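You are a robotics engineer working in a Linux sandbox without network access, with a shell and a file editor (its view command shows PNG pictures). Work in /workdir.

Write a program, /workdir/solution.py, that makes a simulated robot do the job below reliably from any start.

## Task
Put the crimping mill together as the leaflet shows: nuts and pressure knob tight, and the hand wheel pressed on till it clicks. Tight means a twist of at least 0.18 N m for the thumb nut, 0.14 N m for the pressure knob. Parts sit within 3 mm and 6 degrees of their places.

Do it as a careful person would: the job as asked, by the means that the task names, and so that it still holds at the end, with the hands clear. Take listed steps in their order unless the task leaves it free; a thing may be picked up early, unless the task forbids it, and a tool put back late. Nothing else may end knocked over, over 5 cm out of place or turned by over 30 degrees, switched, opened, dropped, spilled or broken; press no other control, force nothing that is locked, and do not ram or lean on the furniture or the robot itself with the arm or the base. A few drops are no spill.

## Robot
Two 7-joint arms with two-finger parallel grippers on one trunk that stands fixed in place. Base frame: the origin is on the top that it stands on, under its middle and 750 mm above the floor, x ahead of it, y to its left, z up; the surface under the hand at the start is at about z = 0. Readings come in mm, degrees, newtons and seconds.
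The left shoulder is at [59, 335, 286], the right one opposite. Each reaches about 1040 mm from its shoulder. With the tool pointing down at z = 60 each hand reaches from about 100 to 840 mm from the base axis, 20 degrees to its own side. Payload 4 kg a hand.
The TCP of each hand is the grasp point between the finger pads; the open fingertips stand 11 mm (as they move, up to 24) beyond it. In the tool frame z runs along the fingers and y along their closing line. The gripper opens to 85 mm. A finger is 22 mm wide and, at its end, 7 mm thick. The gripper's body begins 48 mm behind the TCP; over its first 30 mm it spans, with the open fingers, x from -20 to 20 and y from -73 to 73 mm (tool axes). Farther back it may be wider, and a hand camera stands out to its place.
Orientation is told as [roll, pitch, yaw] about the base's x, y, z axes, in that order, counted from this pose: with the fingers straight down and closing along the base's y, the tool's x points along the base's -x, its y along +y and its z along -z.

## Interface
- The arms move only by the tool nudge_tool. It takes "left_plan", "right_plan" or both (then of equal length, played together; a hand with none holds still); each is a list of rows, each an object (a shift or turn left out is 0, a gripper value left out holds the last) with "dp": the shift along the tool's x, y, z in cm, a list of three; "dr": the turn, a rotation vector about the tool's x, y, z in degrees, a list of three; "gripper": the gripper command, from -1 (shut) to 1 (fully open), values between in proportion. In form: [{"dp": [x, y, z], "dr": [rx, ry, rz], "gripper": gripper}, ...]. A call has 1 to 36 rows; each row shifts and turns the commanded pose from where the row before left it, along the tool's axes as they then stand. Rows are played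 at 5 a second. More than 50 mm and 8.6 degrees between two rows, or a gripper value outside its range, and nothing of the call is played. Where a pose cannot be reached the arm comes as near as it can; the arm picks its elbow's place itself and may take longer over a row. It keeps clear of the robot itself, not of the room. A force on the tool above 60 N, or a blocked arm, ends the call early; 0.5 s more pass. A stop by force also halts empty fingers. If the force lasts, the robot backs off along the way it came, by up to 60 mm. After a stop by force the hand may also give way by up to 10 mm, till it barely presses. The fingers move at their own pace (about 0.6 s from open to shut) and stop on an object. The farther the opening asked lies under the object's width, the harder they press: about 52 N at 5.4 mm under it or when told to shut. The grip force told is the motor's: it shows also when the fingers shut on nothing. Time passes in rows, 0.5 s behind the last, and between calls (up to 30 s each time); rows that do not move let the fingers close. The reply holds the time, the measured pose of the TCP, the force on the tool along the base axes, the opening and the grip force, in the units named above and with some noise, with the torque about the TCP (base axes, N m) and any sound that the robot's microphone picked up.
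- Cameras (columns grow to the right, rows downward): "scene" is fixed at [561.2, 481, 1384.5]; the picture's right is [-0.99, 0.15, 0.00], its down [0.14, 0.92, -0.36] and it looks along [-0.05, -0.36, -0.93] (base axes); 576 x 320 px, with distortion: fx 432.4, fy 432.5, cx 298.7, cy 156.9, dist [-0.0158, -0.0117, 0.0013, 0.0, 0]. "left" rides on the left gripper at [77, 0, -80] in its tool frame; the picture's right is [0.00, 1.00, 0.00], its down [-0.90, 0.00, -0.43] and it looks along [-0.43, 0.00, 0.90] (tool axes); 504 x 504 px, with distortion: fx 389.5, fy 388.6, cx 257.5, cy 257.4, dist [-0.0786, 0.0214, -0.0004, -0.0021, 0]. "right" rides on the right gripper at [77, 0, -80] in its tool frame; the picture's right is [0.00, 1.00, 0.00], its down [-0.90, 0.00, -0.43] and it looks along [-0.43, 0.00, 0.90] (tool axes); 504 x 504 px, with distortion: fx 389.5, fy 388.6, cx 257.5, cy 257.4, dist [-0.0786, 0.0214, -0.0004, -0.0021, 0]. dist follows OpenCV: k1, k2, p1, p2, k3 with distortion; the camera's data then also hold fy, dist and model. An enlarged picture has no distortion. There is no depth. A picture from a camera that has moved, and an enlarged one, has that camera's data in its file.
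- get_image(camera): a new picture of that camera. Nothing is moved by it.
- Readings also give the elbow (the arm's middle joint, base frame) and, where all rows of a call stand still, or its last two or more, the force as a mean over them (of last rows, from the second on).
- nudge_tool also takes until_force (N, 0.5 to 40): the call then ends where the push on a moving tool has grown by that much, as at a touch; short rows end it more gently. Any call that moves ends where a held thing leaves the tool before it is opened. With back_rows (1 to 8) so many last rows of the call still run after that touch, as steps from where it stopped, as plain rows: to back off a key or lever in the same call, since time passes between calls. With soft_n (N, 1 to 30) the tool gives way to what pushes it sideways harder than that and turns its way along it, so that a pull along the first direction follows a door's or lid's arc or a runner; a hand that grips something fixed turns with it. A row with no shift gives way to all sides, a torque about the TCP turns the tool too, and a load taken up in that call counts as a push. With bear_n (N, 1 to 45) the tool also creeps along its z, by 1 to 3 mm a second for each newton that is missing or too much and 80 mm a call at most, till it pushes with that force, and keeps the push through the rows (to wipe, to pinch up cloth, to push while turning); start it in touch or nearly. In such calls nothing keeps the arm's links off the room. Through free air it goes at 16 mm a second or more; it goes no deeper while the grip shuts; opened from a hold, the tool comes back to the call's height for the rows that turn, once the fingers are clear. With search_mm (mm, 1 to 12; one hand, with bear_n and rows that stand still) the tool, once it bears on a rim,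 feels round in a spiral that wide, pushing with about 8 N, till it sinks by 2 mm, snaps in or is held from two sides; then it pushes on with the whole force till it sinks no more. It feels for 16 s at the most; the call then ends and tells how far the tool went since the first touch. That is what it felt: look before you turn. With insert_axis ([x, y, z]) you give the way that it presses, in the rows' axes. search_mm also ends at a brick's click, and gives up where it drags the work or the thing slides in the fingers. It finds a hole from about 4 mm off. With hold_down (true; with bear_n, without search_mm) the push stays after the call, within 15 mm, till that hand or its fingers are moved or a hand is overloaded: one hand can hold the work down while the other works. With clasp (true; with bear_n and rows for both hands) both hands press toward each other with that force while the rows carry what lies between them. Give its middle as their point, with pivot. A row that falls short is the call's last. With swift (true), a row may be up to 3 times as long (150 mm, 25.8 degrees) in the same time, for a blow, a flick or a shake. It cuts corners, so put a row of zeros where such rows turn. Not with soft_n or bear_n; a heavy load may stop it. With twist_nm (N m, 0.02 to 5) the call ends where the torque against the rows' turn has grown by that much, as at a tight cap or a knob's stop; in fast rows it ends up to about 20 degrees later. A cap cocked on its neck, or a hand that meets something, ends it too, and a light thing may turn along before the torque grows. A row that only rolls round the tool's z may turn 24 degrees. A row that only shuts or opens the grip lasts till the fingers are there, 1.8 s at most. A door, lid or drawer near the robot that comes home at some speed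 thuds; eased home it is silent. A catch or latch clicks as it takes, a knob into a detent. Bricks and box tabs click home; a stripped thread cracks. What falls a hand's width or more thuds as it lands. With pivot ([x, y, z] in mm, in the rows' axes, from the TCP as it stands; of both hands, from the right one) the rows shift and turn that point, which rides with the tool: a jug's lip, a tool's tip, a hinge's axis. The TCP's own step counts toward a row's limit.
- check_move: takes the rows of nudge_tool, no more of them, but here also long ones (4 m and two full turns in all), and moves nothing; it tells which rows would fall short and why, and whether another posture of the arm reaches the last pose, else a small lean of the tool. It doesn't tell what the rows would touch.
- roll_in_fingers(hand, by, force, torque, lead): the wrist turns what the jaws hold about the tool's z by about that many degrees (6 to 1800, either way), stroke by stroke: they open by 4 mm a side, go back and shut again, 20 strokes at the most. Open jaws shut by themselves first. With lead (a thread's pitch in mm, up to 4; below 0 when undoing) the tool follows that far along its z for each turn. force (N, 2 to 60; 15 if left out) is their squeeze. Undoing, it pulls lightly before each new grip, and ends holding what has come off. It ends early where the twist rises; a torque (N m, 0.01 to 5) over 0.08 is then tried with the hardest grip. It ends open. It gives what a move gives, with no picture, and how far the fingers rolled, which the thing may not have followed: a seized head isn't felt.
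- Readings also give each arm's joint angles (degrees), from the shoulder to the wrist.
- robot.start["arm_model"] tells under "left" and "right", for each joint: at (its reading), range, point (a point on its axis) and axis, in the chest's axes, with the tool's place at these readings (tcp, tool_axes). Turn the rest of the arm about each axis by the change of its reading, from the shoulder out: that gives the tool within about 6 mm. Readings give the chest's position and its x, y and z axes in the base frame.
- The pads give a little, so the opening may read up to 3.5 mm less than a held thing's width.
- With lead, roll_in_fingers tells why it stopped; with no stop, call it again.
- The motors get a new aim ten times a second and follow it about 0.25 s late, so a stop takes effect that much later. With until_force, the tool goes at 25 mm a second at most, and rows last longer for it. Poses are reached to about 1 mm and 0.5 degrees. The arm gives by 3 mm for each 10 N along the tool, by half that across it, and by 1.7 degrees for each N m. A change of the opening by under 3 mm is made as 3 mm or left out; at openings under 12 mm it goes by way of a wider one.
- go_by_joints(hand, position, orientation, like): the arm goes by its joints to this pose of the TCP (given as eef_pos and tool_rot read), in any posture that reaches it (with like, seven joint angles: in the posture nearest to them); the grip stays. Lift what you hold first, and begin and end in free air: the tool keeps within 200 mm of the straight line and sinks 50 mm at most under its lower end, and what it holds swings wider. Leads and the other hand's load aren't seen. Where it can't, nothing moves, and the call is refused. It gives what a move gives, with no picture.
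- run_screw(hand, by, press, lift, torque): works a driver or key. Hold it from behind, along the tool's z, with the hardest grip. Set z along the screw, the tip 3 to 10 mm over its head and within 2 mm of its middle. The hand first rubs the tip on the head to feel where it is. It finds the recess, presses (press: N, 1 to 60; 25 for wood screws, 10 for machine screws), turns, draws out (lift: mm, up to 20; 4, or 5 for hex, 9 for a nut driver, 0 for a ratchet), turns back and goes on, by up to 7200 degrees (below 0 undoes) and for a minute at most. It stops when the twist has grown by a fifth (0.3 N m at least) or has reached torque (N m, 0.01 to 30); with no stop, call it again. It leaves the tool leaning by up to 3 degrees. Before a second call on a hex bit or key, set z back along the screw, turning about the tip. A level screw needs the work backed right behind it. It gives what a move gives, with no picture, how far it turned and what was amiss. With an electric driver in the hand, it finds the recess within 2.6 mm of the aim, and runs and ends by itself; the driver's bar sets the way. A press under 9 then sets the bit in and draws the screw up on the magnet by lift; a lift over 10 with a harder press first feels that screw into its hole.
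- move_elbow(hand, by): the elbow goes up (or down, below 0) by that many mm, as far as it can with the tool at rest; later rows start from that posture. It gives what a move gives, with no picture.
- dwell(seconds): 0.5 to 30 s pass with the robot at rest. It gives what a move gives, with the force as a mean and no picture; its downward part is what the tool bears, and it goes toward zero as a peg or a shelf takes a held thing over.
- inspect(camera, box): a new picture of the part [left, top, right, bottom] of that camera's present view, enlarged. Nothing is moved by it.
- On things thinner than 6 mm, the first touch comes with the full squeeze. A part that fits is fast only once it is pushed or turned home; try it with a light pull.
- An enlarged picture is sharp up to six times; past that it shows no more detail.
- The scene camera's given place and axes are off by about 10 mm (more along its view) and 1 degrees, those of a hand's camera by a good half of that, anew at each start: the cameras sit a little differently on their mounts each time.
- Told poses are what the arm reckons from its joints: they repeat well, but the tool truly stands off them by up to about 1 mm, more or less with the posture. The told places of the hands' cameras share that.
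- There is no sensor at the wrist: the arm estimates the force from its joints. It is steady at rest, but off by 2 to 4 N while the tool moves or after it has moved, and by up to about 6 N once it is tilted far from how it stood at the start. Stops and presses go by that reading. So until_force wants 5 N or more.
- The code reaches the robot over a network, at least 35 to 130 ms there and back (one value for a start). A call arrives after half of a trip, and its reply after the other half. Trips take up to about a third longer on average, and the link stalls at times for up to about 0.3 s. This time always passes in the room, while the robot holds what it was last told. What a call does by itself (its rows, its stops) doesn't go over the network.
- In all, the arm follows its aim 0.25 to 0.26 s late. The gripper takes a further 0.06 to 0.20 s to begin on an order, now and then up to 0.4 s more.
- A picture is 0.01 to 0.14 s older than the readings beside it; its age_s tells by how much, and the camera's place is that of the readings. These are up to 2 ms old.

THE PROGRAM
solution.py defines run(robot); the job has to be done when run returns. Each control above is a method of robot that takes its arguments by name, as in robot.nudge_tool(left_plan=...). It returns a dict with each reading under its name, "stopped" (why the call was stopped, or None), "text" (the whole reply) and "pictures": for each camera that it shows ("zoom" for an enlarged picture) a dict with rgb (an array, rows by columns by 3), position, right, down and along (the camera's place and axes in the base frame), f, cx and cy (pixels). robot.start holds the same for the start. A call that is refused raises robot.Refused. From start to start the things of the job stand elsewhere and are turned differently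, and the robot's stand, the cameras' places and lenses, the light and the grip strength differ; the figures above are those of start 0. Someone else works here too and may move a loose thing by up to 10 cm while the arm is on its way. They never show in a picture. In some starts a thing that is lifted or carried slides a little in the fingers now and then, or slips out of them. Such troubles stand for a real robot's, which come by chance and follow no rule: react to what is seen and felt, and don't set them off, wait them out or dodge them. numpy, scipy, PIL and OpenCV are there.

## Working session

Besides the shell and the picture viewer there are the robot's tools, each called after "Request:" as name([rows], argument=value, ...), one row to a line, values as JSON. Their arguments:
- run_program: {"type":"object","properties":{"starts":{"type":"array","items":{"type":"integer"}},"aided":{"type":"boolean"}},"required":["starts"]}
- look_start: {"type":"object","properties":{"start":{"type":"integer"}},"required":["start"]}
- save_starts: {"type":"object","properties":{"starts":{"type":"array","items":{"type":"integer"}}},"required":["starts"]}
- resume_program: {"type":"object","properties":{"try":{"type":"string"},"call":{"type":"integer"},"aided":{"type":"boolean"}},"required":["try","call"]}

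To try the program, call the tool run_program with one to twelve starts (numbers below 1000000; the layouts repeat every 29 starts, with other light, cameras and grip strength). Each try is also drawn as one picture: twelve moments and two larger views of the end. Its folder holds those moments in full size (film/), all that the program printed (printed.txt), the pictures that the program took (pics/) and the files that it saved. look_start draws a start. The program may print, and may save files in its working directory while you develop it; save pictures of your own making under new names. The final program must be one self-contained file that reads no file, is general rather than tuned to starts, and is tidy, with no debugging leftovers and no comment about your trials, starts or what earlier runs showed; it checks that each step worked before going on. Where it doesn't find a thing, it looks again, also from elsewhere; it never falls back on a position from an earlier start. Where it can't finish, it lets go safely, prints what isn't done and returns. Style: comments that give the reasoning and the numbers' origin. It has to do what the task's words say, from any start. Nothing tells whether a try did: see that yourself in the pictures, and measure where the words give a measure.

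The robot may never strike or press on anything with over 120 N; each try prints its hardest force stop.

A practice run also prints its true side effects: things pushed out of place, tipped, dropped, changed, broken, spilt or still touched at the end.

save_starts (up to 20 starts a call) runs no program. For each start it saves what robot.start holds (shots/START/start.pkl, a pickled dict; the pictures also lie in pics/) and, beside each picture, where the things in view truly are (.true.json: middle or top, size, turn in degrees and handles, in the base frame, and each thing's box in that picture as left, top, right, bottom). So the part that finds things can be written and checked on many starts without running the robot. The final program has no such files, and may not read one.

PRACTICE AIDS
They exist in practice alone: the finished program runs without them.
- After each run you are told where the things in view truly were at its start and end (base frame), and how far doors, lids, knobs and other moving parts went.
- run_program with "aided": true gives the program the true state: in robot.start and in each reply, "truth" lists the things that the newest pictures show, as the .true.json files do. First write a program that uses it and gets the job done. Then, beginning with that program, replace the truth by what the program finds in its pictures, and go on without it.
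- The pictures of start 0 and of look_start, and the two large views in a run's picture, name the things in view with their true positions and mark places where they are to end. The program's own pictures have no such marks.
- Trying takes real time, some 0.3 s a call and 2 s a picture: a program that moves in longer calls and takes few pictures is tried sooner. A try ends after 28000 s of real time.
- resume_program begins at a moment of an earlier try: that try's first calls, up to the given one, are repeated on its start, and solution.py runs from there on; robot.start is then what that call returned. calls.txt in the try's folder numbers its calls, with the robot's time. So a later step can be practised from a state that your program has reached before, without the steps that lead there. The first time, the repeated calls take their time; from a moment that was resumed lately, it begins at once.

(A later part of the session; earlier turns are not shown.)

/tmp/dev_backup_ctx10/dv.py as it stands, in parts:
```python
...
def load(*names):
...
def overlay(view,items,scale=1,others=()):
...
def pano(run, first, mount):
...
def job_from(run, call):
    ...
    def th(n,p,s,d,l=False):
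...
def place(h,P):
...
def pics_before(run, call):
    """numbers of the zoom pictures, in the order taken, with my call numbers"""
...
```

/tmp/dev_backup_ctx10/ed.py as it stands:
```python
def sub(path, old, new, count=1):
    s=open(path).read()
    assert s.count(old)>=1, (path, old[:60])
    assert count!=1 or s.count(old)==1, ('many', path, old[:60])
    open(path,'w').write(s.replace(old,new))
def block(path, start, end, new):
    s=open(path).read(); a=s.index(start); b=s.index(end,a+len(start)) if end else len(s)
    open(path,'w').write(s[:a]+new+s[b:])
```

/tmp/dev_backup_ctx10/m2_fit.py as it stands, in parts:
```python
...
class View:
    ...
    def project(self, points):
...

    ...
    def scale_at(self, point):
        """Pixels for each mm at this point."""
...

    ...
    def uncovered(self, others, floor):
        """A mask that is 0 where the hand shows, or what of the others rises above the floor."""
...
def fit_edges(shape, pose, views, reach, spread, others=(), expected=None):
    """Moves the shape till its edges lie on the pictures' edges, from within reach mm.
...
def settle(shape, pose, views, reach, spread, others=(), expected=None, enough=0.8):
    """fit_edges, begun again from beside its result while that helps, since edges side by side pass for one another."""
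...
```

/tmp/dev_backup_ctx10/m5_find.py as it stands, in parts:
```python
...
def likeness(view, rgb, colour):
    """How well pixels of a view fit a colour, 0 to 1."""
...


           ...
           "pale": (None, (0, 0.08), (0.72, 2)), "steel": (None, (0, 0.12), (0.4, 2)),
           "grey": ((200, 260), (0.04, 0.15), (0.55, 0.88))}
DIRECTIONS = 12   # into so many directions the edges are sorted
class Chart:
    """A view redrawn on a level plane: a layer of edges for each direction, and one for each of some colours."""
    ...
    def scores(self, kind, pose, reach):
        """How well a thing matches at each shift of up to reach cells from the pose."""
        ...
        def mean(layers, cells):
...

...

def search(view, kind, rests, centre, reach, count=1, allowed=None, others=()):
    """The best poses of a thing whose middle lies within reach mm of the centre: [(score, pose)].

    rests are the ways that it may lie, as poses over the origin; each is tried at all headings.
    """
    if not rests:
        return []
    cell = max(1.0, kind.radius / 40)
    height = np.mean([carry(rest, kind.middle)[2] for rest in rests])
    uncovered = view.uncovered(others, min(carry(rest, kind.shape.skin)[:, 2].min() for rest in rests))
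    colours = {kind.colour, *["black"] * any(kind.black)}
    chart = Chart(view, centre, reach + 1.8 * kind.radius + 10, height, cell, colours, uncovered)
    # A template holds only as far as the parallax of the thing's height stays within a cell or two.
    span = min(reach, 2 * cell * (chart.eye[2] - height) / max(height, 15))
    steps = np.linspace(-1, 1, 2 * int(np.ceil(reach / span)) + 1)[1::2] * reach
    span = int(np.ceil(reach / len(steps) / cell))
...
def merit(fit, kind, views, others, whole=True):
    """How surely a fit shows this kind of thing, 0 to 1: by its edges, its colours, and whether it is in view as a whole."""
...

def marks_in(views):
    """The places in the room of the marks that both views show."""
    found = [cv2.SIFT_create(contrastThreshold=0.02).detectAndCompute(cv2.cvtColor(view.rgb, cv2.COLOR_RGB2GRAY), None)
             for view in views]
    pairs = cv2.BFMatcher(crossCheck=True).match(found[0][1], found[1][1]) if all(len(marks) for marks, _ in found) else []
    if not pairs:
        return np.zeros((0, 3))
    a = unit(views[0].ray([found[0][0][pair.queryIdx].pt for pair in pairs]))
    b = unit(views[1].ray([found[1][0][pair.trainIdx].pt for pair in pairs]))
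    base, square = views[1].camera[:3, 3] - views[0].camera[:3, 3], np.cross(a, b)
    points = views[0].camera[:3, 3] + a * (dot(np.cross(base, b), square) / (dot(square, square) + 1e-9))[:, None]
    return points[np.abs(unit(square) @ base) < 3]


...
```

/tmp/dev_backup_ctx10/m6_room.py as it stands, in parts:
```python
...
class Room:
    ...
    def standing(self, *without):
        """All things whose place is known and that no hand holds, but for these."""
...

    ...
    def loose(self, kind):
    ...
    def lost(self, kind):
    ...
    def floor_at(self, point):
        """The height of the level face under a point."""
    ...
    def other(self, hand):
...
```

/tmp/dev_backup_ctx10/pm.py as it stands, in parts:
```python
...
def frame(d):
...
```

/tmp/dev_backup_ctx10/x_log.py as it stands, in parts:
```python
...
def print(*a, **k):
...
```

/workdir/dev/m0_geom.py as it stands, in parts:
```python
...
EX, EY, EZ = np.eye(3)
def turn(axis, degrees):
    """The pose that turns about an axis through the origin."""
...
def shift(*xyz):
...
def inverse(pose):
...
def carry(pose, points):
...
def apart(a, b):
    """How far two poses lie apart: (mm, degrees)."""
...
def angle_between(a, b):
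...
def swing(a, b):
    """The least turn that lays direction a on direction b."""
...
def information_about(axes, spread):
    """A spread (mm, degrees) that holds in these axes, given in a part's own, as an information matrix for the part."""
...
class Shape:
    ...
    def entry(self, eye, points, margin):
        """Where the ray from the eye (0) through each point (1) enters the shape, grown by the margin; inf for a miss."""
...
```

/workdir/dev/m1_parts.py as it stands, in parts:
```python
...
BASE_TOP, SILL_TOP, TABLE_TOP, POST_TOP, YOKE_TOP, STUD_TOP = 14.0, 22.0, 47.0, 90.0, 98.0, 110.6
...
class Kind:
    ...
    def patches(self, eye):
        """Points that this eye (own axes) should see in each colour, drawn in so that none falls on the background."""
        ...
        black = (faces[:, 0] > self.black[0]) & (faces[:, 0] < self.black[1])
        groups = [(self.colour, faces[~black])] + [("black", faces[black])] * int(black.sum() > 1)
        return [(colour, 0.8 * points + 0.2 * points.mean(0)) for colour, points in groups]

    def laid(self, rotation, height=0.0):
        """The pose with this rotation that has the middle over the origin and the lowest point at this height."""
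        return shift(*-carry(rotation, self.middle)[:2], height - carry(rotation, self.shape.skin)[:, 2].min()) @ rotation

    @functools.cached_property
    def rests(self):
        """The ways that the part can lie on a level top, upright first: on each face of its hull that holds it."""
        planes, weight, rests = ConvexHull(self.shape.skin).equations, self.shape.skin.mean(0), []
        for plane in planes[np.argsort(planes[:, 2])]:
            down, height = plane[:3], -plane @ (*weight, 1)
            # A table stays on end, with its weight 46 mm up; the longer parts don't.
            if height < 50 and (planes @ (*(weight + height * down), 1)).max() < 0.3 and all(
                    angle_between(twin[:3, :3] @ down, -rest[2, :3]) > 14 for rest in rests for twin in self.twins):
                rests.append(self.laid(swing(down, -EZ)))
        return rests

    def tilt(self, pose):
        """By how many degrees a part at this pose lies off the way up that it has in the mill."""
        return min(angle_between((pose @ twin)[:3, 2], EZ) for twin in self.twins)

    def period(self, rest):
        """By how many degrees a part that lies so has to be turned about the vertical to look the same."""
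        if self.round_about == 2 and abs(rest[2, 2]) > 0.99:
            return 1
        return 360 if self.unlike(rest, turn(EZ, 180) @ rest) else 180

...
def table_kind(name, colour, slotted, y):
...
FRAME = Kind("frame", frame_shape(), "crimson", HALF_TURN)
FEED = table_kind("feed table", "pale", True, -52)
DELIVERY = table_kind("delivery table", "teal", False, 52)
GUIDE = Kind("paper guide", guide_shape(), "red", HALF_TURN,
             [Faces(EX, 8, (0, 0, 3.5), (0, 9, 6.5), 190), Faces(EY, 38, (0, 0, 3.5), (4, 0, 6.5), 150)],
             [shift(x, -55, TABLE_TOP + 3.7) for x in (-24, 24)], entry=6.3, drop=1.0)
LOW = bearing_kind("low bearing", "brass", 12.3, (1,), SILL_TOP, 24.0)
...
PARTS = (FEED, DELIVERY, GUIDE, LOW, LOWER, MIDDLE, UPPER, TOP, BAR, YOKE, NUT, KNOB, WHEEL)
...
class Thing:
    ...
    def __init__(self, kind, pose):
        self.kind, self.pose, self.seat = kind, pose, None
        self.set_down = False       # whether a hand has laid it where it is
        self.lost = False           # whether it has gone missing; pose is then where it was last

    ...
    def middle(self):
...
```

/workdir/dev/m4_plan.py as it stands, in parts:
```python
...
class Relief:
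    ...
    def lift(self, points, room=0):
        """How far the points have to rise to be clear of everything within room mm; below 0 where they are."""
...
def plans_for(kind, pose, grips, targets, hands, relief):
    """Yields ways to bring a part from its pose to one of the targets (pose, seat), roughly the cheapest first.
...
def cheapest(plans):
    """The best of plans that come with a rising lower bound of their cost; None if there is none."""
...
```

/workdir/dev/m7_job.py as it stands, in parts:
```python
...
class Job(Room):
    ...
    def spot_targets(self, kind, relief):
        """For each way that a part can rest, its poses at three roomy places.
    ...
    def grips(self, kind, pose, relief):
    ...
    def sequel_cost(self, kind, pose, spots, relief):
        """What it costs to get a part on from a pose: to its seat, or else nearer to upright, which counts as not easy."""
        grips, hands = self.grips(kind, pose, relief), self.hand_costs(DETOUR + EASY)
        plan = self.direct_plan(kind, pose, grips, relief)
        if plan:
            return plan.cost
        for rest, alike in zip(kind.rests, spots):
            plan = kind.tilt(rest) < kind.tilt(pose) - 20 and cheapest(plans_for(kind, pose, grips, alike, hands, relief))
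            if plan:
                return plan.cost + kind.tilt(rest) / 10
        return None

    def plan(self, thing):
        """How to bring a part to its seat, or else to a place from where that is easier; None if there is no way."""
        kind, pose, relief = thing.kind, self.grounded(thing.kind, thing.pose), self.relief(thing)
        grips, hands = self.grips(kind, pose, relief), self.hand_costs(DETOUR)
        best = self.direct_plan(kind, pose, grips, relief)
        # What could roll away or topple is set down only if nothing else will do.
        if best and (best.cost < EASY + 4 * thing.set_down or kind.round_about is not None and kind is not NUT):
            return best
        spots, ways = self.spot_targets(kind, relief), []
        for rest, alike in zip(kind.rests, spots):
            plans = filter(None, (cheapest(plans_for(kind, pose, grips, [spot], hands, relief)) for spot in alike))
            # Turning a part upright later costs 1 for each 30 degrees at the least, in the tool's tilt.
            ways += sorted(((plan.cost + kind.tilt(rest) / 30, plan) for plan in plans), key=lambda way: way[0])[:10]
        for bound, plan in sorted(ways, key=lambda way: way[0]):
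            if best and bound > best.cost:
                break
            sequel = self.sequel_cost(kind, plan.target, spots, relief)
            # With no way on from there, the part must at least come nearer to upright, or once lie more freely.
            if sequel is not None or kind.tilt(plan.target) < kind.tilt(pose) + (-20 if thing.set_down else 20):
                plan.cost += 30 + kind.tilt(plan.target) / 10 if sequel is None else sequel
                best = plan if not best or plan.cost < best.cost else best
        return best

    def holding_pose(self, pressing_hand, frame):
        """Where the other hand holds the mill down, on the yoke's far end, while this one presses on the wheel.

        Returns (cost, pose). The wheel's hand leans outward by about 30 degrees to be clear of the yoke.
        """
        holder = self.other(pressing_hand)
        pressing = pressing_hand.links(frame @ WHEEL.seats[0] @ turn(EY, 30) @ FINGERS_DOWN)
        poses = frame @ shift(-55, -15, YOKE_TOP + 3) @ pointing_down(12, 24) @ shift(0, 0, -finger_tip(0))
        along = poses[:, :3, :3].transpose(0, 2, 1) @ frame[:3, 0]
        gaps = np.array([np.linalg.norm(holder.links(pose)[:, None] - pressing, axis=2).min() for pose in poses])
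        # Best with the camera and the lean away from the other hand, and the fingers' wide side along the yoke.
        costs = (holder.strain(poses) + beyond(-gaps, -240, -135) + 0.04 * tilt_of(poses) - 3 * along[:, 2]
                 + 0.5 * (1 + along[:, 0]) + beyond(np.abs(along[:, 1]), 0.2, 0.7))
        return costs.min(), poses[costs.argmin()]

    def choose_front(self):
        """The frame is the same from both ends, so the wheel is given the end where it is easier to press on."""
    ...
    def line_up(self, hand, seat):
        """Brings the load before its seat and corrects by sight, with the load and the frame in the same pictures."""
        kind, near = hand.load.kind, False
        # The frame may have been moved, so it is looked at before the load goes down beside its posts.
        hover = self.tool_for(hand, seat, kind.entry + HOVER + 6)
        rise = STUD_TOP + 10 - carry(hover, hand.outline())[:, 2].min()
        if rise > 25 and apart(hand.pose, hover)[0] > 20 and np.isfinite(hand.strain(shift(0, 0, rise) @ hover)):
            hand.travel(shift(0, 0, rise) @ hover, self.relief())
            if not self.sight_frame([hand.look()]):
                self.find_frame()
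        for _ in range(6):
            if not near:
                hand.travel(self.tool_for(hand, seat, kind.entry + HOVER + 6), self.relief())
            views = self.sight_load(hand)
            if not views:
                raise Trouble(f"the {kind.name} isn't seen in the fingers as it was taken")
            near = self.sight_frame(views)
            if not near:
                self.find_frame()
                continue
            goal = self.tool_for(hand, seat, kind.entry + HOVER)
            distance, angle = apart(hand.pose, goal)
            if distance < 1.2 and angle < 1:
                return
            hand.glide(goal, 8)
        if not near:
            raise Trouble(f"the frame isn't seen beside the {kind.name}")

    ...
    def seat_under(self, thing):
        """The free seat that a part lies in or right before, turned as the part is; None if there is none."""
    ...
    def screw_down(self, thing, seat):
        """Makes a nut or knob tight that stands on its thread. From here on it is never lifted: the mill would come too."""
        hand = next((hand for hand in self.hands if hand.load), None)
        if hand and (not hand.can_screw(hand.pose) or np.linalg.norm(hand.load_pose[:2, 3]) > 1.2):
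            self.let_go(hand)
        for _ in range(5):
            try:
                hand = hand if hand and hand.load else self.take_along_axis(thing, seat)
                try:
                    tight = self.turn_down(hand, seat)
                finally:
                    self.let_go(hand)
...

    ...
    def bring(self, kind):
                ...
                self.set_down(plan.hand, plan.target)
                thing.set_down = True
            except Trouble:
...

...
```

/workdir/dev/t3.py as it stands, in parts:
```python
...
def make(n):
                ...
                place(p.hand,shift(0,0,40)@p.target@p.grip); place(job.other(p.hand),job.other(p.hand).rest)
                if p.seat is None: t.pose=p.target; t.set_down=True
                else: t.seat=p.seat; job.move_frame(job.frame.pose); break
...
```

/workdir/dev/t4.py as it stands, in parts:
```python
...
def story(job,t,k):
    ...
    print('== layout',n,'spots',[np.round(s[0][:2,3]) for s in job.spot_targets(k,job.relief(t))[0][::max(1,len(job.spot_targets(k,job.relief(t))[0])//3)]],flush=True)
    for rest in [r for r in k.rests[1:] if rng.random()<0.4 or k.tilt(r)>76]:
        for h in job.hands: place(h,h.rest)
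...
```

```bash
cd /workdir/dev; export OMP_NUM_THREADS=1; cat > _e.py <<'EOF'
from ed import *
sub('m1_parts.py','''    def period(self, rest):
''','''    def handicap(self, pose):
        """A cost for the way up that a part lies: by its tilt, and more where no grip could take it straight to its seat."""
        direct = self.tilt(pose) < 110 and any(faces.fits and abs((pose @ faces.axes)[2, 1]) < 0.65 for faces in self.faces)
        return self.tilt(pose) / 10 + 10 * (not direct)

    def period(self, rest):
''')
sub('m1_parts.py','''        self.set_down = False       # whether a hand has laid it where it is
''','''        self.set_down = 0           # how often a hand has set it down on its way
''')
p='m7_job.py'
sub(p,'''        for rest, alike in zip(kind.rests, spots):
            plan = kind.tilt(rest) < kind.tilt(pose) - 20 and cheapest(plans_for(kind, pose, grips, alike, hands, relief))
            if plan:
                return plan.cost + kind.tilt(rest) / 10
        return None
''','''        for rest, alike in zip(kind.rests, spots):
            better = kind.handicap(rest) < kind.handicap(pose) - 2
            plan = better and cheapest(plans_for(kind, pose, grips, alike, hands, relief))
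            if plan:
                return plan.cost + kind.handicap(rest)
        return None
''')
sub(p,'to its seat, or else nearer to upright, which counts as not easy."""','to its seat, or else a better way up, which counts as not easy."""')
block(p,'''            # Turning a part upright later''','''    def holding_pose(''','''            # Of the handicap, a third at the least has to be paid later, in the tool's tilt or in another detour.
            ways += sorted(((plan.cost + kind.handicap(rest) / 3, plan) for plan in plans), key=lambda way: way[0])[:10]
        for bound, plan in sorted(ways, key=lambda way: way[0]):
            if best and bound > best.cost:
                break
            sequel, gain = self.sequel_cost(kind, plan.target, spots, relief), kind.handicap(pose) - kind.handicap(plan.target)
            # With no way on from there, the part must at least come to lie a better way up, or once lie more freely.
            if sequel is not None or gain > (2 if thing.set_down else -2):
                plan.cost += (35 + kind.handicap(plan.target) if sequel is None else sequel) + 12 * thing.set_down * (gain < 2)
                best = plan if not best or plan.cost < best.cost else best
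        return best

''')
sub(p,'thing.set_down = True','thing.set_down += 1')
sub(p,'''        for _ in range(5):
            thing, plan = min(''','''        for _ in range(6):
            thing, plan = min(''')
sub('t4.py','t.set_down=True','t.set_down+=1'); sub('t3.py','t.set_down=True','t.set_down+=1')
EOF
python3 _e.py; (python3 t4.py 1 "feed table" 62 64 68 73 > /tmp/a.txt 2>&1 &  python3 t4.py 2 "delivery table" 74 77 80 59  > /tmp/b.txt 2>&1; wait) ; cat /tmp/a.txt /tmp/b.txt | grep -v "^  .*: park74[^;]*; SEAT" | cut -c1-250
```

```text
== layout 62 spots [array([465.,  70.]), array([465.,  70.]), array([255., 230.])]
== layout 64 spots [array([ 425., -130.]), array([ 430., -275.]), array([595., 145.])]
== layout 68 spots [array([610., -95.]), array([405., -95.]), array([620., 100.])]
  74 at [573. 134.  42.]: park0 l8.6 w50 [24>50 h0.7] 15s; SEAT l0.1 w50 [0>0 h1.0] 1s
  77 at [530.  20.  35.]: park77 l25.1 w4 [13>13 h0.8] 7s; park74 r10.4 w6 [46>47 h1.0] 10s; SEAT l4.3 w50 [44>30 h1.0] 0s
  180 at [468.  39.  35.]: park180 l26.9 w4 [0>0 h0.8] 10s; park74 r12.9 w34 [50>56 h0.8] 6s; SEAT l4.0 w50 [54>20 h1.0] 0s
== layout 73 spots [array([295.,  40.]), array([410., 165.]), array([360., -45.])]
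  77 at [501.  42.  35.]: park77 l25.1 w4 [13>13 h0.8] 7s; park74 r10.4 w6 [46>47 h1.0] 11s; SEAT l3.8 w50 [54>20 h1.0] 1s
== layout 74 spots [array([ 440., -185.]), array([ 440., -185.]), array([300., -65.])]
  74 at [511.  44.  56.]: SEAT l3.7 w50 [54>20 h1.0] 1s
  77 at [470. -15.  35.]: park77 l24.4 w6 [13>13 h1.0] 8s; park74 r11.0 w6 [46>47 h1.0] 10s; SEAT l5.0 w50 [44>30 h1.0] 1s
  180 at [472.  35.  35.]: park180 l27.2 w4 [0>0 h0.8] 10s; park74 r14.1 w34 [50>56 h0.8] 15s; SEAT r3.5 w50 [49>25 h1.0] 1s
== layout 77 spots [array([ 445., -220.]), array([305., -85.]), array([450.,  85.])]
  180 at [ 406. -108.   35.]: park180 r26.0 w4 [0>0 h0.8] 15s; park74 l12.9 w34 [50>56 h0.8] 8s; SEAT l3.1 w50 [49>25 h1.0] 1s
== layout 80 spots [array([ 625., -175.]), array([635., -15.]), array([595., 245.])]
  77 at [486. -67.  35.]: park77 l24.4 w6 [13>13 h1.0] 6s; park74 l10.0 w6 [46>47 h1.0] 11s; SEAT l3.2 w50 [54>20 h1.0] 0s
== layout 59 spots [array([ 560., -150.]), array([ 350., -175.]), array([ 450., -170.])]
  74 at [599. 205.  47.]: SEAT l3.6 w50 [54>20 h1.0] 1s
  180 at [483. -11.  35.]: park180 l28.4 w4 [0>0 h0.8] 9s; park74 r15.9 w34 [50>56 h0.4] 10s; SEAT r4.0 w50 [44>30 h1.0] 1s
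```

```bash
cd /workdir/dev; export OMP_NUM_THREADS=1
sed -i 's/for rest in \[r for r in k.rests\[1:\] if rng.random()<0.4 or k.tilt(r)>76\]/for rest in (k.rests[1:] or k.rests)/' t4.py
( for k in "paper guide" "low bearing" "middle bearing" "top bearing" "lower roller"; do echo "## $k"; python3 t4.py 1 "$k" 62 | grep -v ==; done > /tmp/a.txt 2>&1 &
for k in "thumb nut" "pressure knob" "hand wheel" "pressure bar" "yoke"; do echo "## $k"; python3 t4.py 2 "$k" 74 | grep -v ==; done > /tmp/b.txt 2>&1; wait); cat /tmp/a.txt /tmp/b.txt | cut -c1-260
```

```text
## paper guide
  90 at [ 520. -145.    4.]: park90 r13.9 w38 [0>0 h0.5] 3s; SEAT r7.2 w38 [50>40 h0.3] 0s
  90 at [ 571. -155.   19.]: park90 r13.6 w8 [0>0 h1.0] 3s; park0 l8.0 w8 [40>50 h1.0] 3s; SEAT l0.1 w8 [0>0 h1.0] 0s
  180 at [ 506. -146.   10.]: NONE tilt 180
## low bearing
  90 at [ 553. -135.   14.]: SEAT l5.1 w18.8 [45>45 h1.0] 0s
  90 at [ 544. -148.    9.]: park90 r18.5 w28 [0>0 h0.9] 5s; park0 l9.8 w28 [45>45 h0.4] 7s; SEAT l0.7 w18.8 [0>0 h1.0] 0s
  180 at [ 450. -131.   20.]: NONE tilt 180
## middle bearing
  90 at [ 567. -131.   14.]: SEAT l5.1 w18.8 [45>45 h1.0] 0s
  90 at [ 556. -130.    9.]: park0 r11.0 w28 [35>55 h1.0] 7s; SEAT r0.4 w18.8 [0>0 h1.0] 0s
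## top bearing
  90 at [ 553. -159.   14.]: park90 r7.6 w18.0 [0>0 h1.0] 5s; SEAT l4.5 w18.8 [50>40 h1.0] 0s
  90 at [ 541. -160.    9.]: park0 r10.7 w28 [35>55 h0.9] 5s; SEAT r0.4 w18.8 [0>0 h1.0] 0s
  180 at [495. -55.  23.]: park90 r20.3 w18.8 [40>50 h0.4] 10s; SEAT l4.8 w18.8 [35>55 h1.0] 0s
## lower roller
  8 at [470. -60.  28.]: SEAT r1.6 w27.5 [9>5 h1.0] 1s
## thumb nut
  44 at [410.  50.  24.]: SEAT r4.9 w25.6 [44>0 h1.0] 1s
  90 at [407.  95.  13.]: SEAT l7.0 w25.6 [35>55 h0.9] 2s
  180 at [295. 261.  12.]: park90 l15.8 w25.6 [50>40 h0.5] 17s; SEAT r7.2 w25.6 [35>55 h1.0] 1s
## pressure knob
  59 at [357.  45.  12.]: SEAT r7.1 w33.6 [26>55 h1.0] 1s
  90 at [100. 241.  17.]: NONE tilt 90
  180 at [307.  88.  22.]: park180 r31.5 w33.6 [0>0 h0.5] 16s; park90 r15.3 w33.6 [45>45 h0.7] 21s; SEAT r5.9 w33.6 [50>40 h1.0] 1s
## hand wheel
  64 at [359.  22.   8.]: park39 l9.7 w45.6 [34>42 h0.7] 28s; SEAT r2.3 w45.6 [45>5 h1.0] 1s
  90 at [465.  38.  28.]: SEAT l5.7 w45.6 [50>42 h0.8] 1s
  39 at [440.  39.  30.]: SEAT l2.6 w45.6 [44>5 h1.0] 1s
  24 at [358.  13.  20.]: park24 r5.1 w45.6 [3>3 h1.0] 10s; SEAT r1.1 w45.6 [29>5 h1.0] 1s
## pressure bar
  90 at [346.  56.  14.]: NONE tilt 90
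## yoke
  90 at [321.  35.  28.]: NONE tilt 90
  180 at [472.  29.  18.]: NONE tilt 180
```

```bash
cd /workdir/dev; export OMP_NUM_THREADS=1; python3 - <<'EOF' 2>&1 | cut -c1-260 | head -60
from t4 import *
job=make(62); job.choose_front()
for h in job.hands: place(h,h.rest)
for k,xy in ((GUIDE,(506,-146)),(LOW,(450,-131))):
  t=job.loose(k)[0]
  print(k.name,'in frame',carry(inverse(job.frame.pose),(*xy,0)).round())
  for yaw in (0,45,90,135):
    t.pose=shift(*xy,job.floor_at((*xy,0)))@turn(EZ,yaw)@k.rests[-1]; t.set_down=0
    relief=job.relief(t); g=job.grips(k,t.pose,relief); p=job.plan(t)
    print(yaw,len(g),round(relief.lift(carry(t.pose,k.shape.skin)),1),p and (round(p.cost,1),round(k.tilt(p.target))), [len(s) for s in job.spot_targets(k,relief)])
EOF
```

```text
paper guide in frame [88. 12. -0.]
0 0 14.2 None [18, 36, 36, 18]
45 34 14.2 (np.float64(27.1), 180) [18, 36, 36, 18]
90 0 14.2 None [18, 36, 36, 18]
135 35 0.0 (np.float64(28.3), 180) [18, 36, 36, 18]
low bearing in frame [ 37. -16.  -0.]
0 0 0.2 None [18, 36, 36, 18]
45 20 0.2 (np.float64(28.2), 180) [18, 36, 36, 18]
90 0 0.2 None [18, 36, 36, 18]
135 21 0.2 (np.float64(28.9), 180) [18, 36, 36, 18]
```

```bash
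cd /workdir/dev; export OMP_NUM_THREADS=1; cat > _e.py <<'EOF'
from ed import *
sub('m1_parts.py','''    def tilt(self, pose):
''','''    @functools.cached_property
    def attitudes(self):
        """All ways up that the part can have when it leans on something, about 15 degrees apart."""
        attitudes = []
        for n, z in enumerate(np.linspace(-1, 1, 180)):
            down = turn(EZ, 137.5 * n)[:3, :3] @ (np.sqrt(1 - z * z), 0, z)     # the golden angle spreads them evenly
            if all(angle_between(twin[:3, :3] @ down, -other[2, :3]) > 10 for other in attitudes for twin in self.twins):
                attitudes.append(self.laid(swing(down, -EZ)))
        return attitudes

    def tilt(self, pose):
''')
p='m5_find.py'
sub(p,'def search(view, kind, rests, centre, reach, count=1, allowed=None, others=()):','def search(view, kind, rests, centre, reach, count=1, allowed=None, others=(), fineness=40):')
sub(p,'cell = max(1.0, kind.radius / 40)','cell = max(1.0, kind.radius / fineness)')
sub(p,'''def marks_in(''','''def read_tumbled(views, kind, centre, reach, others):
    """How a part lies that has fallen within reach mm of the centre, and may lean on anything there: (merit, pose)."""
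    rough, fits = max(4, kind.radius / 9), []

    def loose(start):
        return information_about(inverse(start) @ shift(carry(start, kind.middle)), (8, 8, 8, 10, 10, 10))

    for view in views:
        for _, pose in search(view, kind, [shift(0, 0, 10) @ way for way in kind.attitudes], centre, reach, 25, None, others, 20):
            # One view leaves open how far off it is, so it is tried at several heights along the sight.
            sight = view.camera[:3, 3] - carry(pose, kind.middle)
            for start in (shift(sight * height / sight[2]) @ pose for height in (-10, 0, 10, 24, 38)):
                fit = fit_edges(kind.shape, start, views, rough, loose(start), others)
                fits.append((merit(fit, kind, views, others), fit.pose))
    best = [settle(kind.shape, pose, views, rough, loose(pose), others) for _, pose in sorted(fits, key=lambda fit: -fit[0])[:4]]
    return max(((merit(fit, kind, views, others), fit.pose) for fit in best), key=lambda entry: entry[0], default=(0.0, None))


def marks_in(''')
EOF
python3 _e.py; grep -n "inspect" ../runs/029_start62/calls.txt | sed -n '1,400p' | awk -F: '{print $2}' | awk '$1>=118 && $1<=135' | cut -c1-100; python3 - <<'EOF' 2>&1 | cut -c1-200
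from dv import *
job=job_from('029_start62',111); pb=pics_before('029_start62',0)
print([ (c,pb[c]) for c in pb if 118<=c<=135])
print([(t.kind.name,t.middle.round(),t.lost) for t in job.parts if t.kind is FEED], job.frame.middle)
for k in PARTS: print(k.name,len(k.attitudes),end='; ')
EOF
grep -v '^      #' ../runs/029_start62/log.txt | sed -n '/== feed/,$p' | head -30 | cut -c1-170
```

```text
118 270.5 s inspect
120 273.0 s inspect
121 273.1 s inspect
123 278.0 s inspect
124 278.1 s inspect
125 278.2 s inspect
126 278.3 s inspect
128 280.4 s inspect
129 280.5 s inspect
130 280.6 s inspect
131 280.7 s inspect
135 321.2 s inspect
[(118, 141), (120, 143), (121, 144), (123, 146), (124, 147), (125, 148), (126, 149), (128, 151), (129, 152), (130, 153), (131, 154), (135, 159)]
[('feed table', array([ 397., -133.,   46.]), True)] [433.31 -95.79  55.71]
feed table 178; delivery table 114; paper guide 114; low bearing 114; lower roller 14; middle bearing 57; upper roller 14; top bearing 114; pressure bar 57; yoke 114; thumb nut 18; pressure knob 18; h
== feed table at call 95 t 199.0 real 943 cpu 175
   read feed table merit 0.96 at [317.2 154.1  25.5] tilt 0 moved [-1.32  1.6  -0.51 -0.01  0.39  0.11]
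   plan feed table  right cost 0.0 drop 0.0 tilt 0 lean 0 hold 1.00
   frame True sup 0.93 n 679 moved [ 0.49 -1.5  -0.33 -0.07 -0.03  0.15]
!! Trying again: the feed table has left the fingers.
   frame True sup 0.84 n 833 moved [ 0.25 -0.6   0.06  0.01  0.06 -0.03]
== feed table at call 111 t 256.9 real 986 cpu 176
   frame True sup 0.90 n 784 moved [ 0.17  0.41 -0.21 -0.   -0.04  0.08]
   frame True sup 0.82 n 1285 moved [-0.16 -0.08 -0.08 -0.03  0.02 -0.02]
   frame True sup 0.84 n 1281 moved [-0.07  0.31  0.07  0.03  0.   -0.03]
   seat feed table off [ 0.26  0.34  0.35  0.64 -0.06 -0.21] 12 [(0.14, 1662, 13.9), (0.14, 1086, 14.7), (0.13, 1638, 11.0)]
   read feed table merit 0.28 at [ 585.8 -180.7   25.6] tilt 180
   read feed table merit 0.22 at [ 336.2 -177.8   20.5] tilt 180
   read feed table merit 0.22 at [ 565.6 -138.1   19.2] tilt 78
   read feed table merit 0.23 at [ 371.3 -188.    23.5] tilt 77
   read feed table merit 0.18 at [ 386.4 -145.5   34.8] tilt 77
   read feed table merit 0.21 at [ 386.  -139.9   67.9] tilt 76
   read feed table merit 0.20 at [ 525.7 -159.5   19. ] tilt 179
   read feed table merit 0.15 at [ 347.9 -162.    19.7] tilt 6
   read feed table merit 0.17 at [ 499.9 -177.9   20.5] tilt 0
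   read feed table merit 0.25 at [346.6  98.6  26.3] tilt 76
   read feed table merit 0.19 at [330.1 273.4  26.1] tilt 77
   read feed table merit 0.25 at [298.9  52.4  25.9] tilt 76
   read feed table merit 0.27 at [ 775.7 -309.4   23.8] tilt 78
   read feed table merit 0.21 at [ 663.1 -419.2   24.2] tilt 178
   read feed table merit 0.24 at [ 728.  -351.1   26.1] tilt 77
   read feed table merit 0.23 at [ 786.3 -295.5   28.9] tilt 77
   read feed table merit 0.22 at [ 782.5 -194.7   25.4] tilt 78
   read feed table merit 0.22 at [ 587.5 -193.2   26.2] tilt 77
   read feed table merit 0.31 at [360.3 114.3  25.8] tilt 180
```

```bash
cd /workdir/dev; export OMP_NUM_THREADS=1; python3 - <<'EOF' 2>&1 | cut -c1-200
from dv import *
job=job_from('029_start62',111)
m=job.hands[1].mount
views=[pano('029_start62',146,m),pano('029_start62',151,m)]
t=job.lost(FEED)[0]
others=[(th.kind.shape,th.pose) for th in job.standing(*job.trays)]
t0=time.time(); s,P=read_tumbled(views,FEED,t.middle*(1,1,0),100,others); print(s,carry(P,FEED.middle),FEED.tilt(P),time.time()-t0)
ims=[]
for v in views:
    im=overlay(v,[(FEED.shape,P)],1,others); c=v.project(carry(P,FEED.middle)).astype(int)
    ims.append(im[max(c[1]-200,0):c[1]+200,max(c[0]-200,0):c[0]+200])
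cv2.imwrite('/tmp/o.png',np.hstack([cv2.resize(i,(500,500)) for i in ims])[:,:,::-1])
pickle.dump(P,open('/tmp/P62.pkl','wb'))
EOF
```

```text
0.3732157211092319 [ 289.12 -187.89   64.59] 106.58982050539123 56.12210130691528
```

View /tmp/o.png

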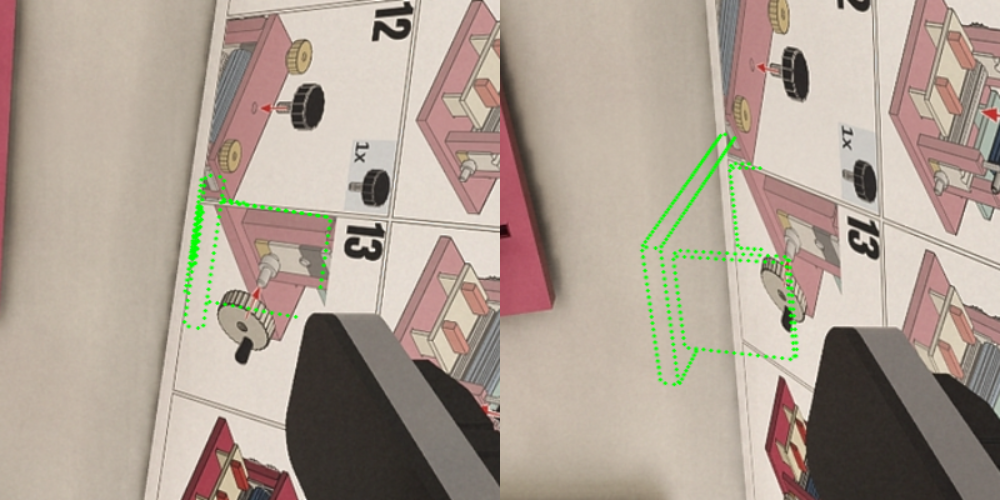

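```bash
cd /workdir/dev; export OMP_NUM_THREADS=1; python3 - <<'EOF' 2>&1 | cut -c1-200
from dv import *
job=job_from('029_start62',111)
m=job.hands[1].mount
views=[pano('029_start62',146,m),pano('029_start62',151,m)]
ims=[]
for v in views:
    c=v.project(np.array([406,-124,30.])).astype(int); print(c,v.scale_at((406,-124,30)),v.camera[:3,3],v.camera[:3,2])
    im=v.rgb[c[1]-170:c[1]+170,c[0]-170:c[0]+170]
    ims.append(cv2.resize(im,(600,600),interpolation=cv2.INTER_CUBIC))
cv2.imwrite('/tmp/o.png',np.hstack(ims)[:,:,::-1])
t=job.lost(FEED)[0]
others=[(th.kind.shape,th.pose) for th in job.standing(*job.trays)]
for v in views:
    for s,p in search(v,FEED,[shift(0,0,10)@w for w in FEED.attitudes],t.middle*(1,1,0),100,8,None,others,20): print(round(s,2),carry(p,FEED.middle).round(),round(FEED.tilt(p)))
EOF
```

```text
[507 510] 1.9811891521108895 [384.88 -95.25 421.72] [ 0.03 -0.08 -1.  ]
[487 537] 1.9588549728907947 [ 386.14 -287.65  392.43] [ 0.02  0.37 -0.93]
0.52 [ 296. -179.   63.] 103
0.51 [ 310. -145.   54.] 77
0.5 [ 440. -226.   54.] 67
0.5 [ 365. -168.   66.] 95
0.5 [ 301. -133.   58.] 78
0.5 [498. -35.  66.] 97
0.49 [ 336. -179.   43.] 71
0.49 [ 333. -162.   57.] 76
0.52 [353. -35.  53.] 54
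0.51 [356. -32.  55.] 56
0.5 [345. -32.  50.] 57
0.48 [353. -35.  53.] 52
0.48 [ 304. -162.   66.] 95
0.48 [ 498. -200.   41.] 88
0.47 [336. -40.  56.] 59
0.47 [ 362. -226.   66.] 97
```

View /tmp/o.png

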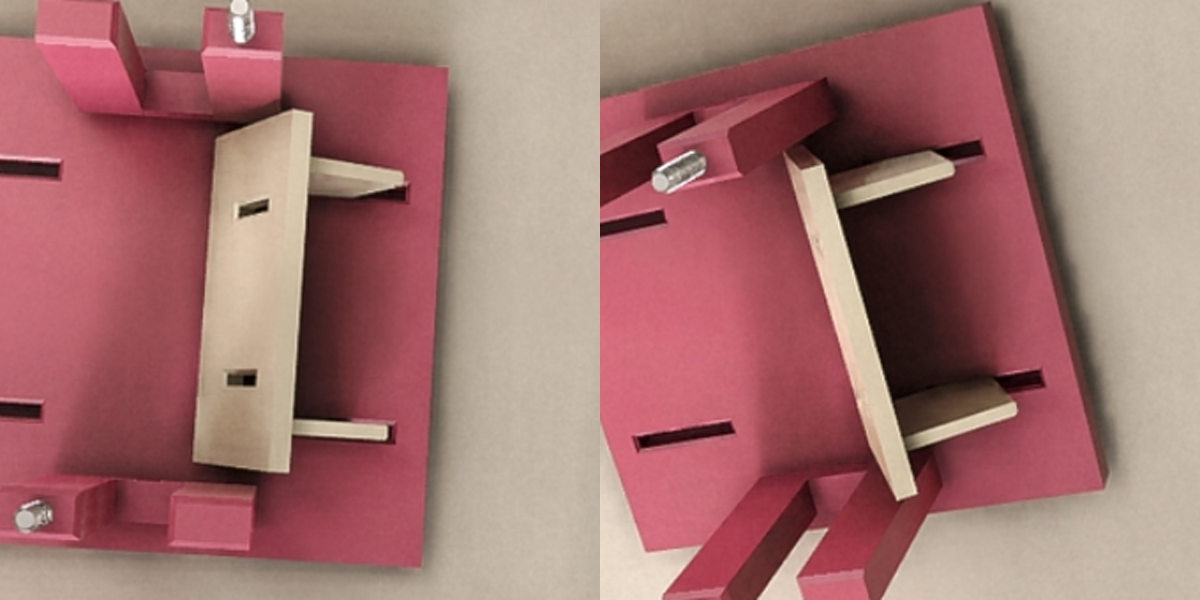

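```bash
cd /workdir/dev; export OMP_NUM_THREADS=1; python3 - <<'EOF' 2>&1 | cut -c1-200
from dv import *
job=job_from('029_start62',111)
m=job.hands[1].mount
views=[pano('029_start62',146,m),pano('029_start62',151,m)]
t=job.lost(FEED)[0]
others=[(th.kind.shape,th.pose) for th in job.standing(*job.trays)]
for v in views:
    t0=time.time()
    for n,(s,p) in enumerate(search(v,FEED,[shift(0,0,14)@w for w in FEED.attitudes],t.middle*(1,1,0),100,200,None,others,20)):
        if n<3 or np.linalg.norm(carry(p,FEED.middle)[:2]-(406,-124))<15: print(n,round(s,2),carry(p,FEED.middle).round(),round(FEED.tilt(p)))
    print(time.time()-t0)
    c=v.project(np.array([406,-124,30.])).astype(int)
    L=likeness(v,v.rgb,'pale')[c[1]-170:c[1]+170,c[0]-170:c[0]+170]
    cv2.imwrite('/tmp/l%d.png'%views.index(v),(255*L).astype(np.uint8))
cv2.imwrite('/tmp/o.png',np.hstack([cv2.imread('/tmp/l0.png'),cv2.imread('/tmp/l1.png')]))
EOF
```

```text
0 0.52 [ 296. -177.   67.] 103
1 0.51 [ 313. -145.   62.] 78
2 0.51 [ 438. -226.   58.] 67
20.330400943756104
0 0.53 [350. -40.  57.] 54
1 0.53 [342. -37.  54.] 57
2 0.52 [353. -37.  57.] 52
19.971712827682495
```

```bash
cd /workdir/dev; export OMP_NUM_THREADS=1; python3 - <<'EOF' 2>&1 | cut -c1-200
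from dv import *
job=job_from('029_start62',111)
m=job.hands[1].mount
views=[pano('029_start62',146,m),pano('029_start62',151,m)]
others=[(th.kind.shape,th.pose) for th in job.standing(*job.trays)]
F=job.frame.pose; print(carry(inverse(F),(406,-124,30)))
best=[]
for yaw in (0,180):
  for ang in (-70,-60,-50,50,60,70):
    R=F@turn(EX,ang)@turn(EZ,yaw); R[:3,3]=0
    for dy in (-8,0,8):
      P=shift(np.array([406,-124,32.])+dy*F[:3,1]-carry(R,FEED.middle))@R
      f=fit_edges(FEED.shape,P,views,6,information_about(inverse(P)@shift(carry(P,FEED.middle)),(8,8,8,10,10,10)),others)
      best.append((f.support,merit(f,FEED,views,others),f.pose))
best.sort(key=lambda e:-e[0])
for s,me,P in best[:4]: print(round(s,2),round(me,2),carry(P,FEED.middle),FEED.tilt(P))
P=best[0][2]; pickle.dump(P,open('/tmp/P62.pkl','wb'))
for v in views:
    pts=carry(P,FEED.patches(carry(inverse(P),v.camera[:3,3]))[0][1]); x,y=v.project(pts).astype(int).T
    hsv=cv2.cvtColor((v.rgb[y,x][None].astype(np.float32)/v.white),cv2.COLOR_RGB2HSV)[0]
    print(np.percentile(hsv,(10,30,50,70,90),axis=0).T, likeness(v,v.rgb[y,x][None],'pale').mean())
    for cell in (1.43,2.85):
        ch=Chart(v,(406,-124),200,35,cell,{'pale'},v.uncovered(others,14)); sc=ch.scores(FEED,P,3)
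        ch.layers[DIRECTIONS:]=255; print(cell,sc.max(),ch.scores(FEED,P,3).max())
EOF
```

```text
[ -0.18 -39.24  30.05]
0.83 0.58 [ 405.52 -125.16   29.84] 63.35894438250905
0.81 0.55 [ 405.52 -125.15   29.87] 63.34776572473039
0.68 0.43 [ 403.83 -126.91   29.63] 68.26346223747885
0.65 0.43 [ 404.04 -126.74   29.56] 67.73369089541887
[[ 29.27  32.    34.07  42.75 353.16]
 [  0.12   0.13   0.15   0.21   0.51]
 [  0.24   0.7    0.85   0.9    0.94]] 0.29169643
1.43 0.3378160768935025 0.7674901960784314
2.85 0.319918882481097 0.7292549019607844
[[18.28 23.91 33.01 40.28 45.04]
 [ 0.12  0.13  0.15  0.18  0.49]
 [ 0.18  0.89  0.96  0.98  1.02]] 0.31033936
1.43 0.278835783160323 0.6598039215686274
2.85 0.3455422499038831 0.7063529411764706
```

```bash
cd /workdir/dev; export OMP_NUM_THREADS=1; cat > _e.py <<'EOF'
from ed import *
sub('m1_parts.py','table_kind("feed table", "pale", True, -52)','table_kind("feed table", "cream", True, -52)')
p='m5_find.py'
sub(p,'''           "grey": ((200, 260), (0.04, 0.15), (0.55, 0.88))}''','''           "cream": (None, (0, 0.17), (0.68, 2)), "grey": ((200, 260), (0.04, 0.15), (0.55, 0.88))}''')
sub(p,'''        for _, pose in search(view, kind, [shift(0, 0, 10) @ way for way in kind.attitudes], centre, reach, 25, None, others, 20):
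''','''        for _, pose in search(view, kind, ways, centre, reach, 25, None, others, fineness=20):
''')
sub(p,'''    rough, fits = max(4, kind.radius / 9), []
''','''    ways, rough, fits = [shift(0, 0, BASE_TOP) @ way for way in kind.attitudes], max(4, kind.radius / 9), []
''')
sub(p,'(-10, 0, 10, 24, 38)','(-14, -4, 6, 19, 33)')
EOF
python3 _e.py; python3 - <<'EOF' 2>&1 | cut -c1-200
from dv import *
job=job_from('029_start62',111)
m=job.hands[1].mount
views=[pano('029_start62',146,m),pano('029_start62',151,m)]
t=job.lost(FEED)[0]
others=[(th.kind.shape,th.pose) for th in job.standing(*job.trays)]
for v in views:
    t0=time.time()
    for n,(s,p) in enumerate(search(v,FEED,[shift(0,0,14)@w for w in FEED.attitudes],t.middle*(1,1,0),100,100,None,others,20)):
        if n<3 or np.linalg.norm(carry(p,FEED.middle)[:2]-(406,-124))<15: print(n,round(s,2),carry(p,FEED.middle).round(),round(FEED.tilt(p)))
t0=time.time(); s,P=read_tumbled(views,FEED,t.middle*(1,1,0),100,others); print(s,carry(P,FEED.middle),FEED.tilt(P),time.time()-t0)
t.pose=pickle.load(open('/tmp/P62.pkl','rb')); t.lost=False
from t4 import story
print(job.seat_under(t) is None, story(job,t,FEED))
EOF
```

```text
0 0.55 [ 498. -177.   55.] 69
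1 0.54 [ 475. -188.   58.] 67
2 0.54 [ 403. -124.   39.] 66
69 0.47 [ 406. -119.   65.] 87
82 0.46 [ 406. -124.   40.] 53
0 0.57 [350. -37.  57.] 54
1 0.56 [ 498. -200.   45.] 88
2 0.56 [ 406. -130.   39.] 66
4 0.55 [ 403. -133.   45.] 63
27 0.49 [ 406. -130.   45.] 75
45 0.47 [ 397. -133.   58.] 67
62 0.47 [ 406. -130.   39.] 77
66 0.46 [ 397. -133.   50.] 60
74 0.46 [ 400. -136.   59.] 68
0.8335205743376685 [ 405.52 -125.16   29.82] 63.36081701552276 56.65912890434265
True park74 l12.3 w6 [47>52 h1.0] 13s; SEAT r4.3 w50 [44>30 h1.0] 1s
```

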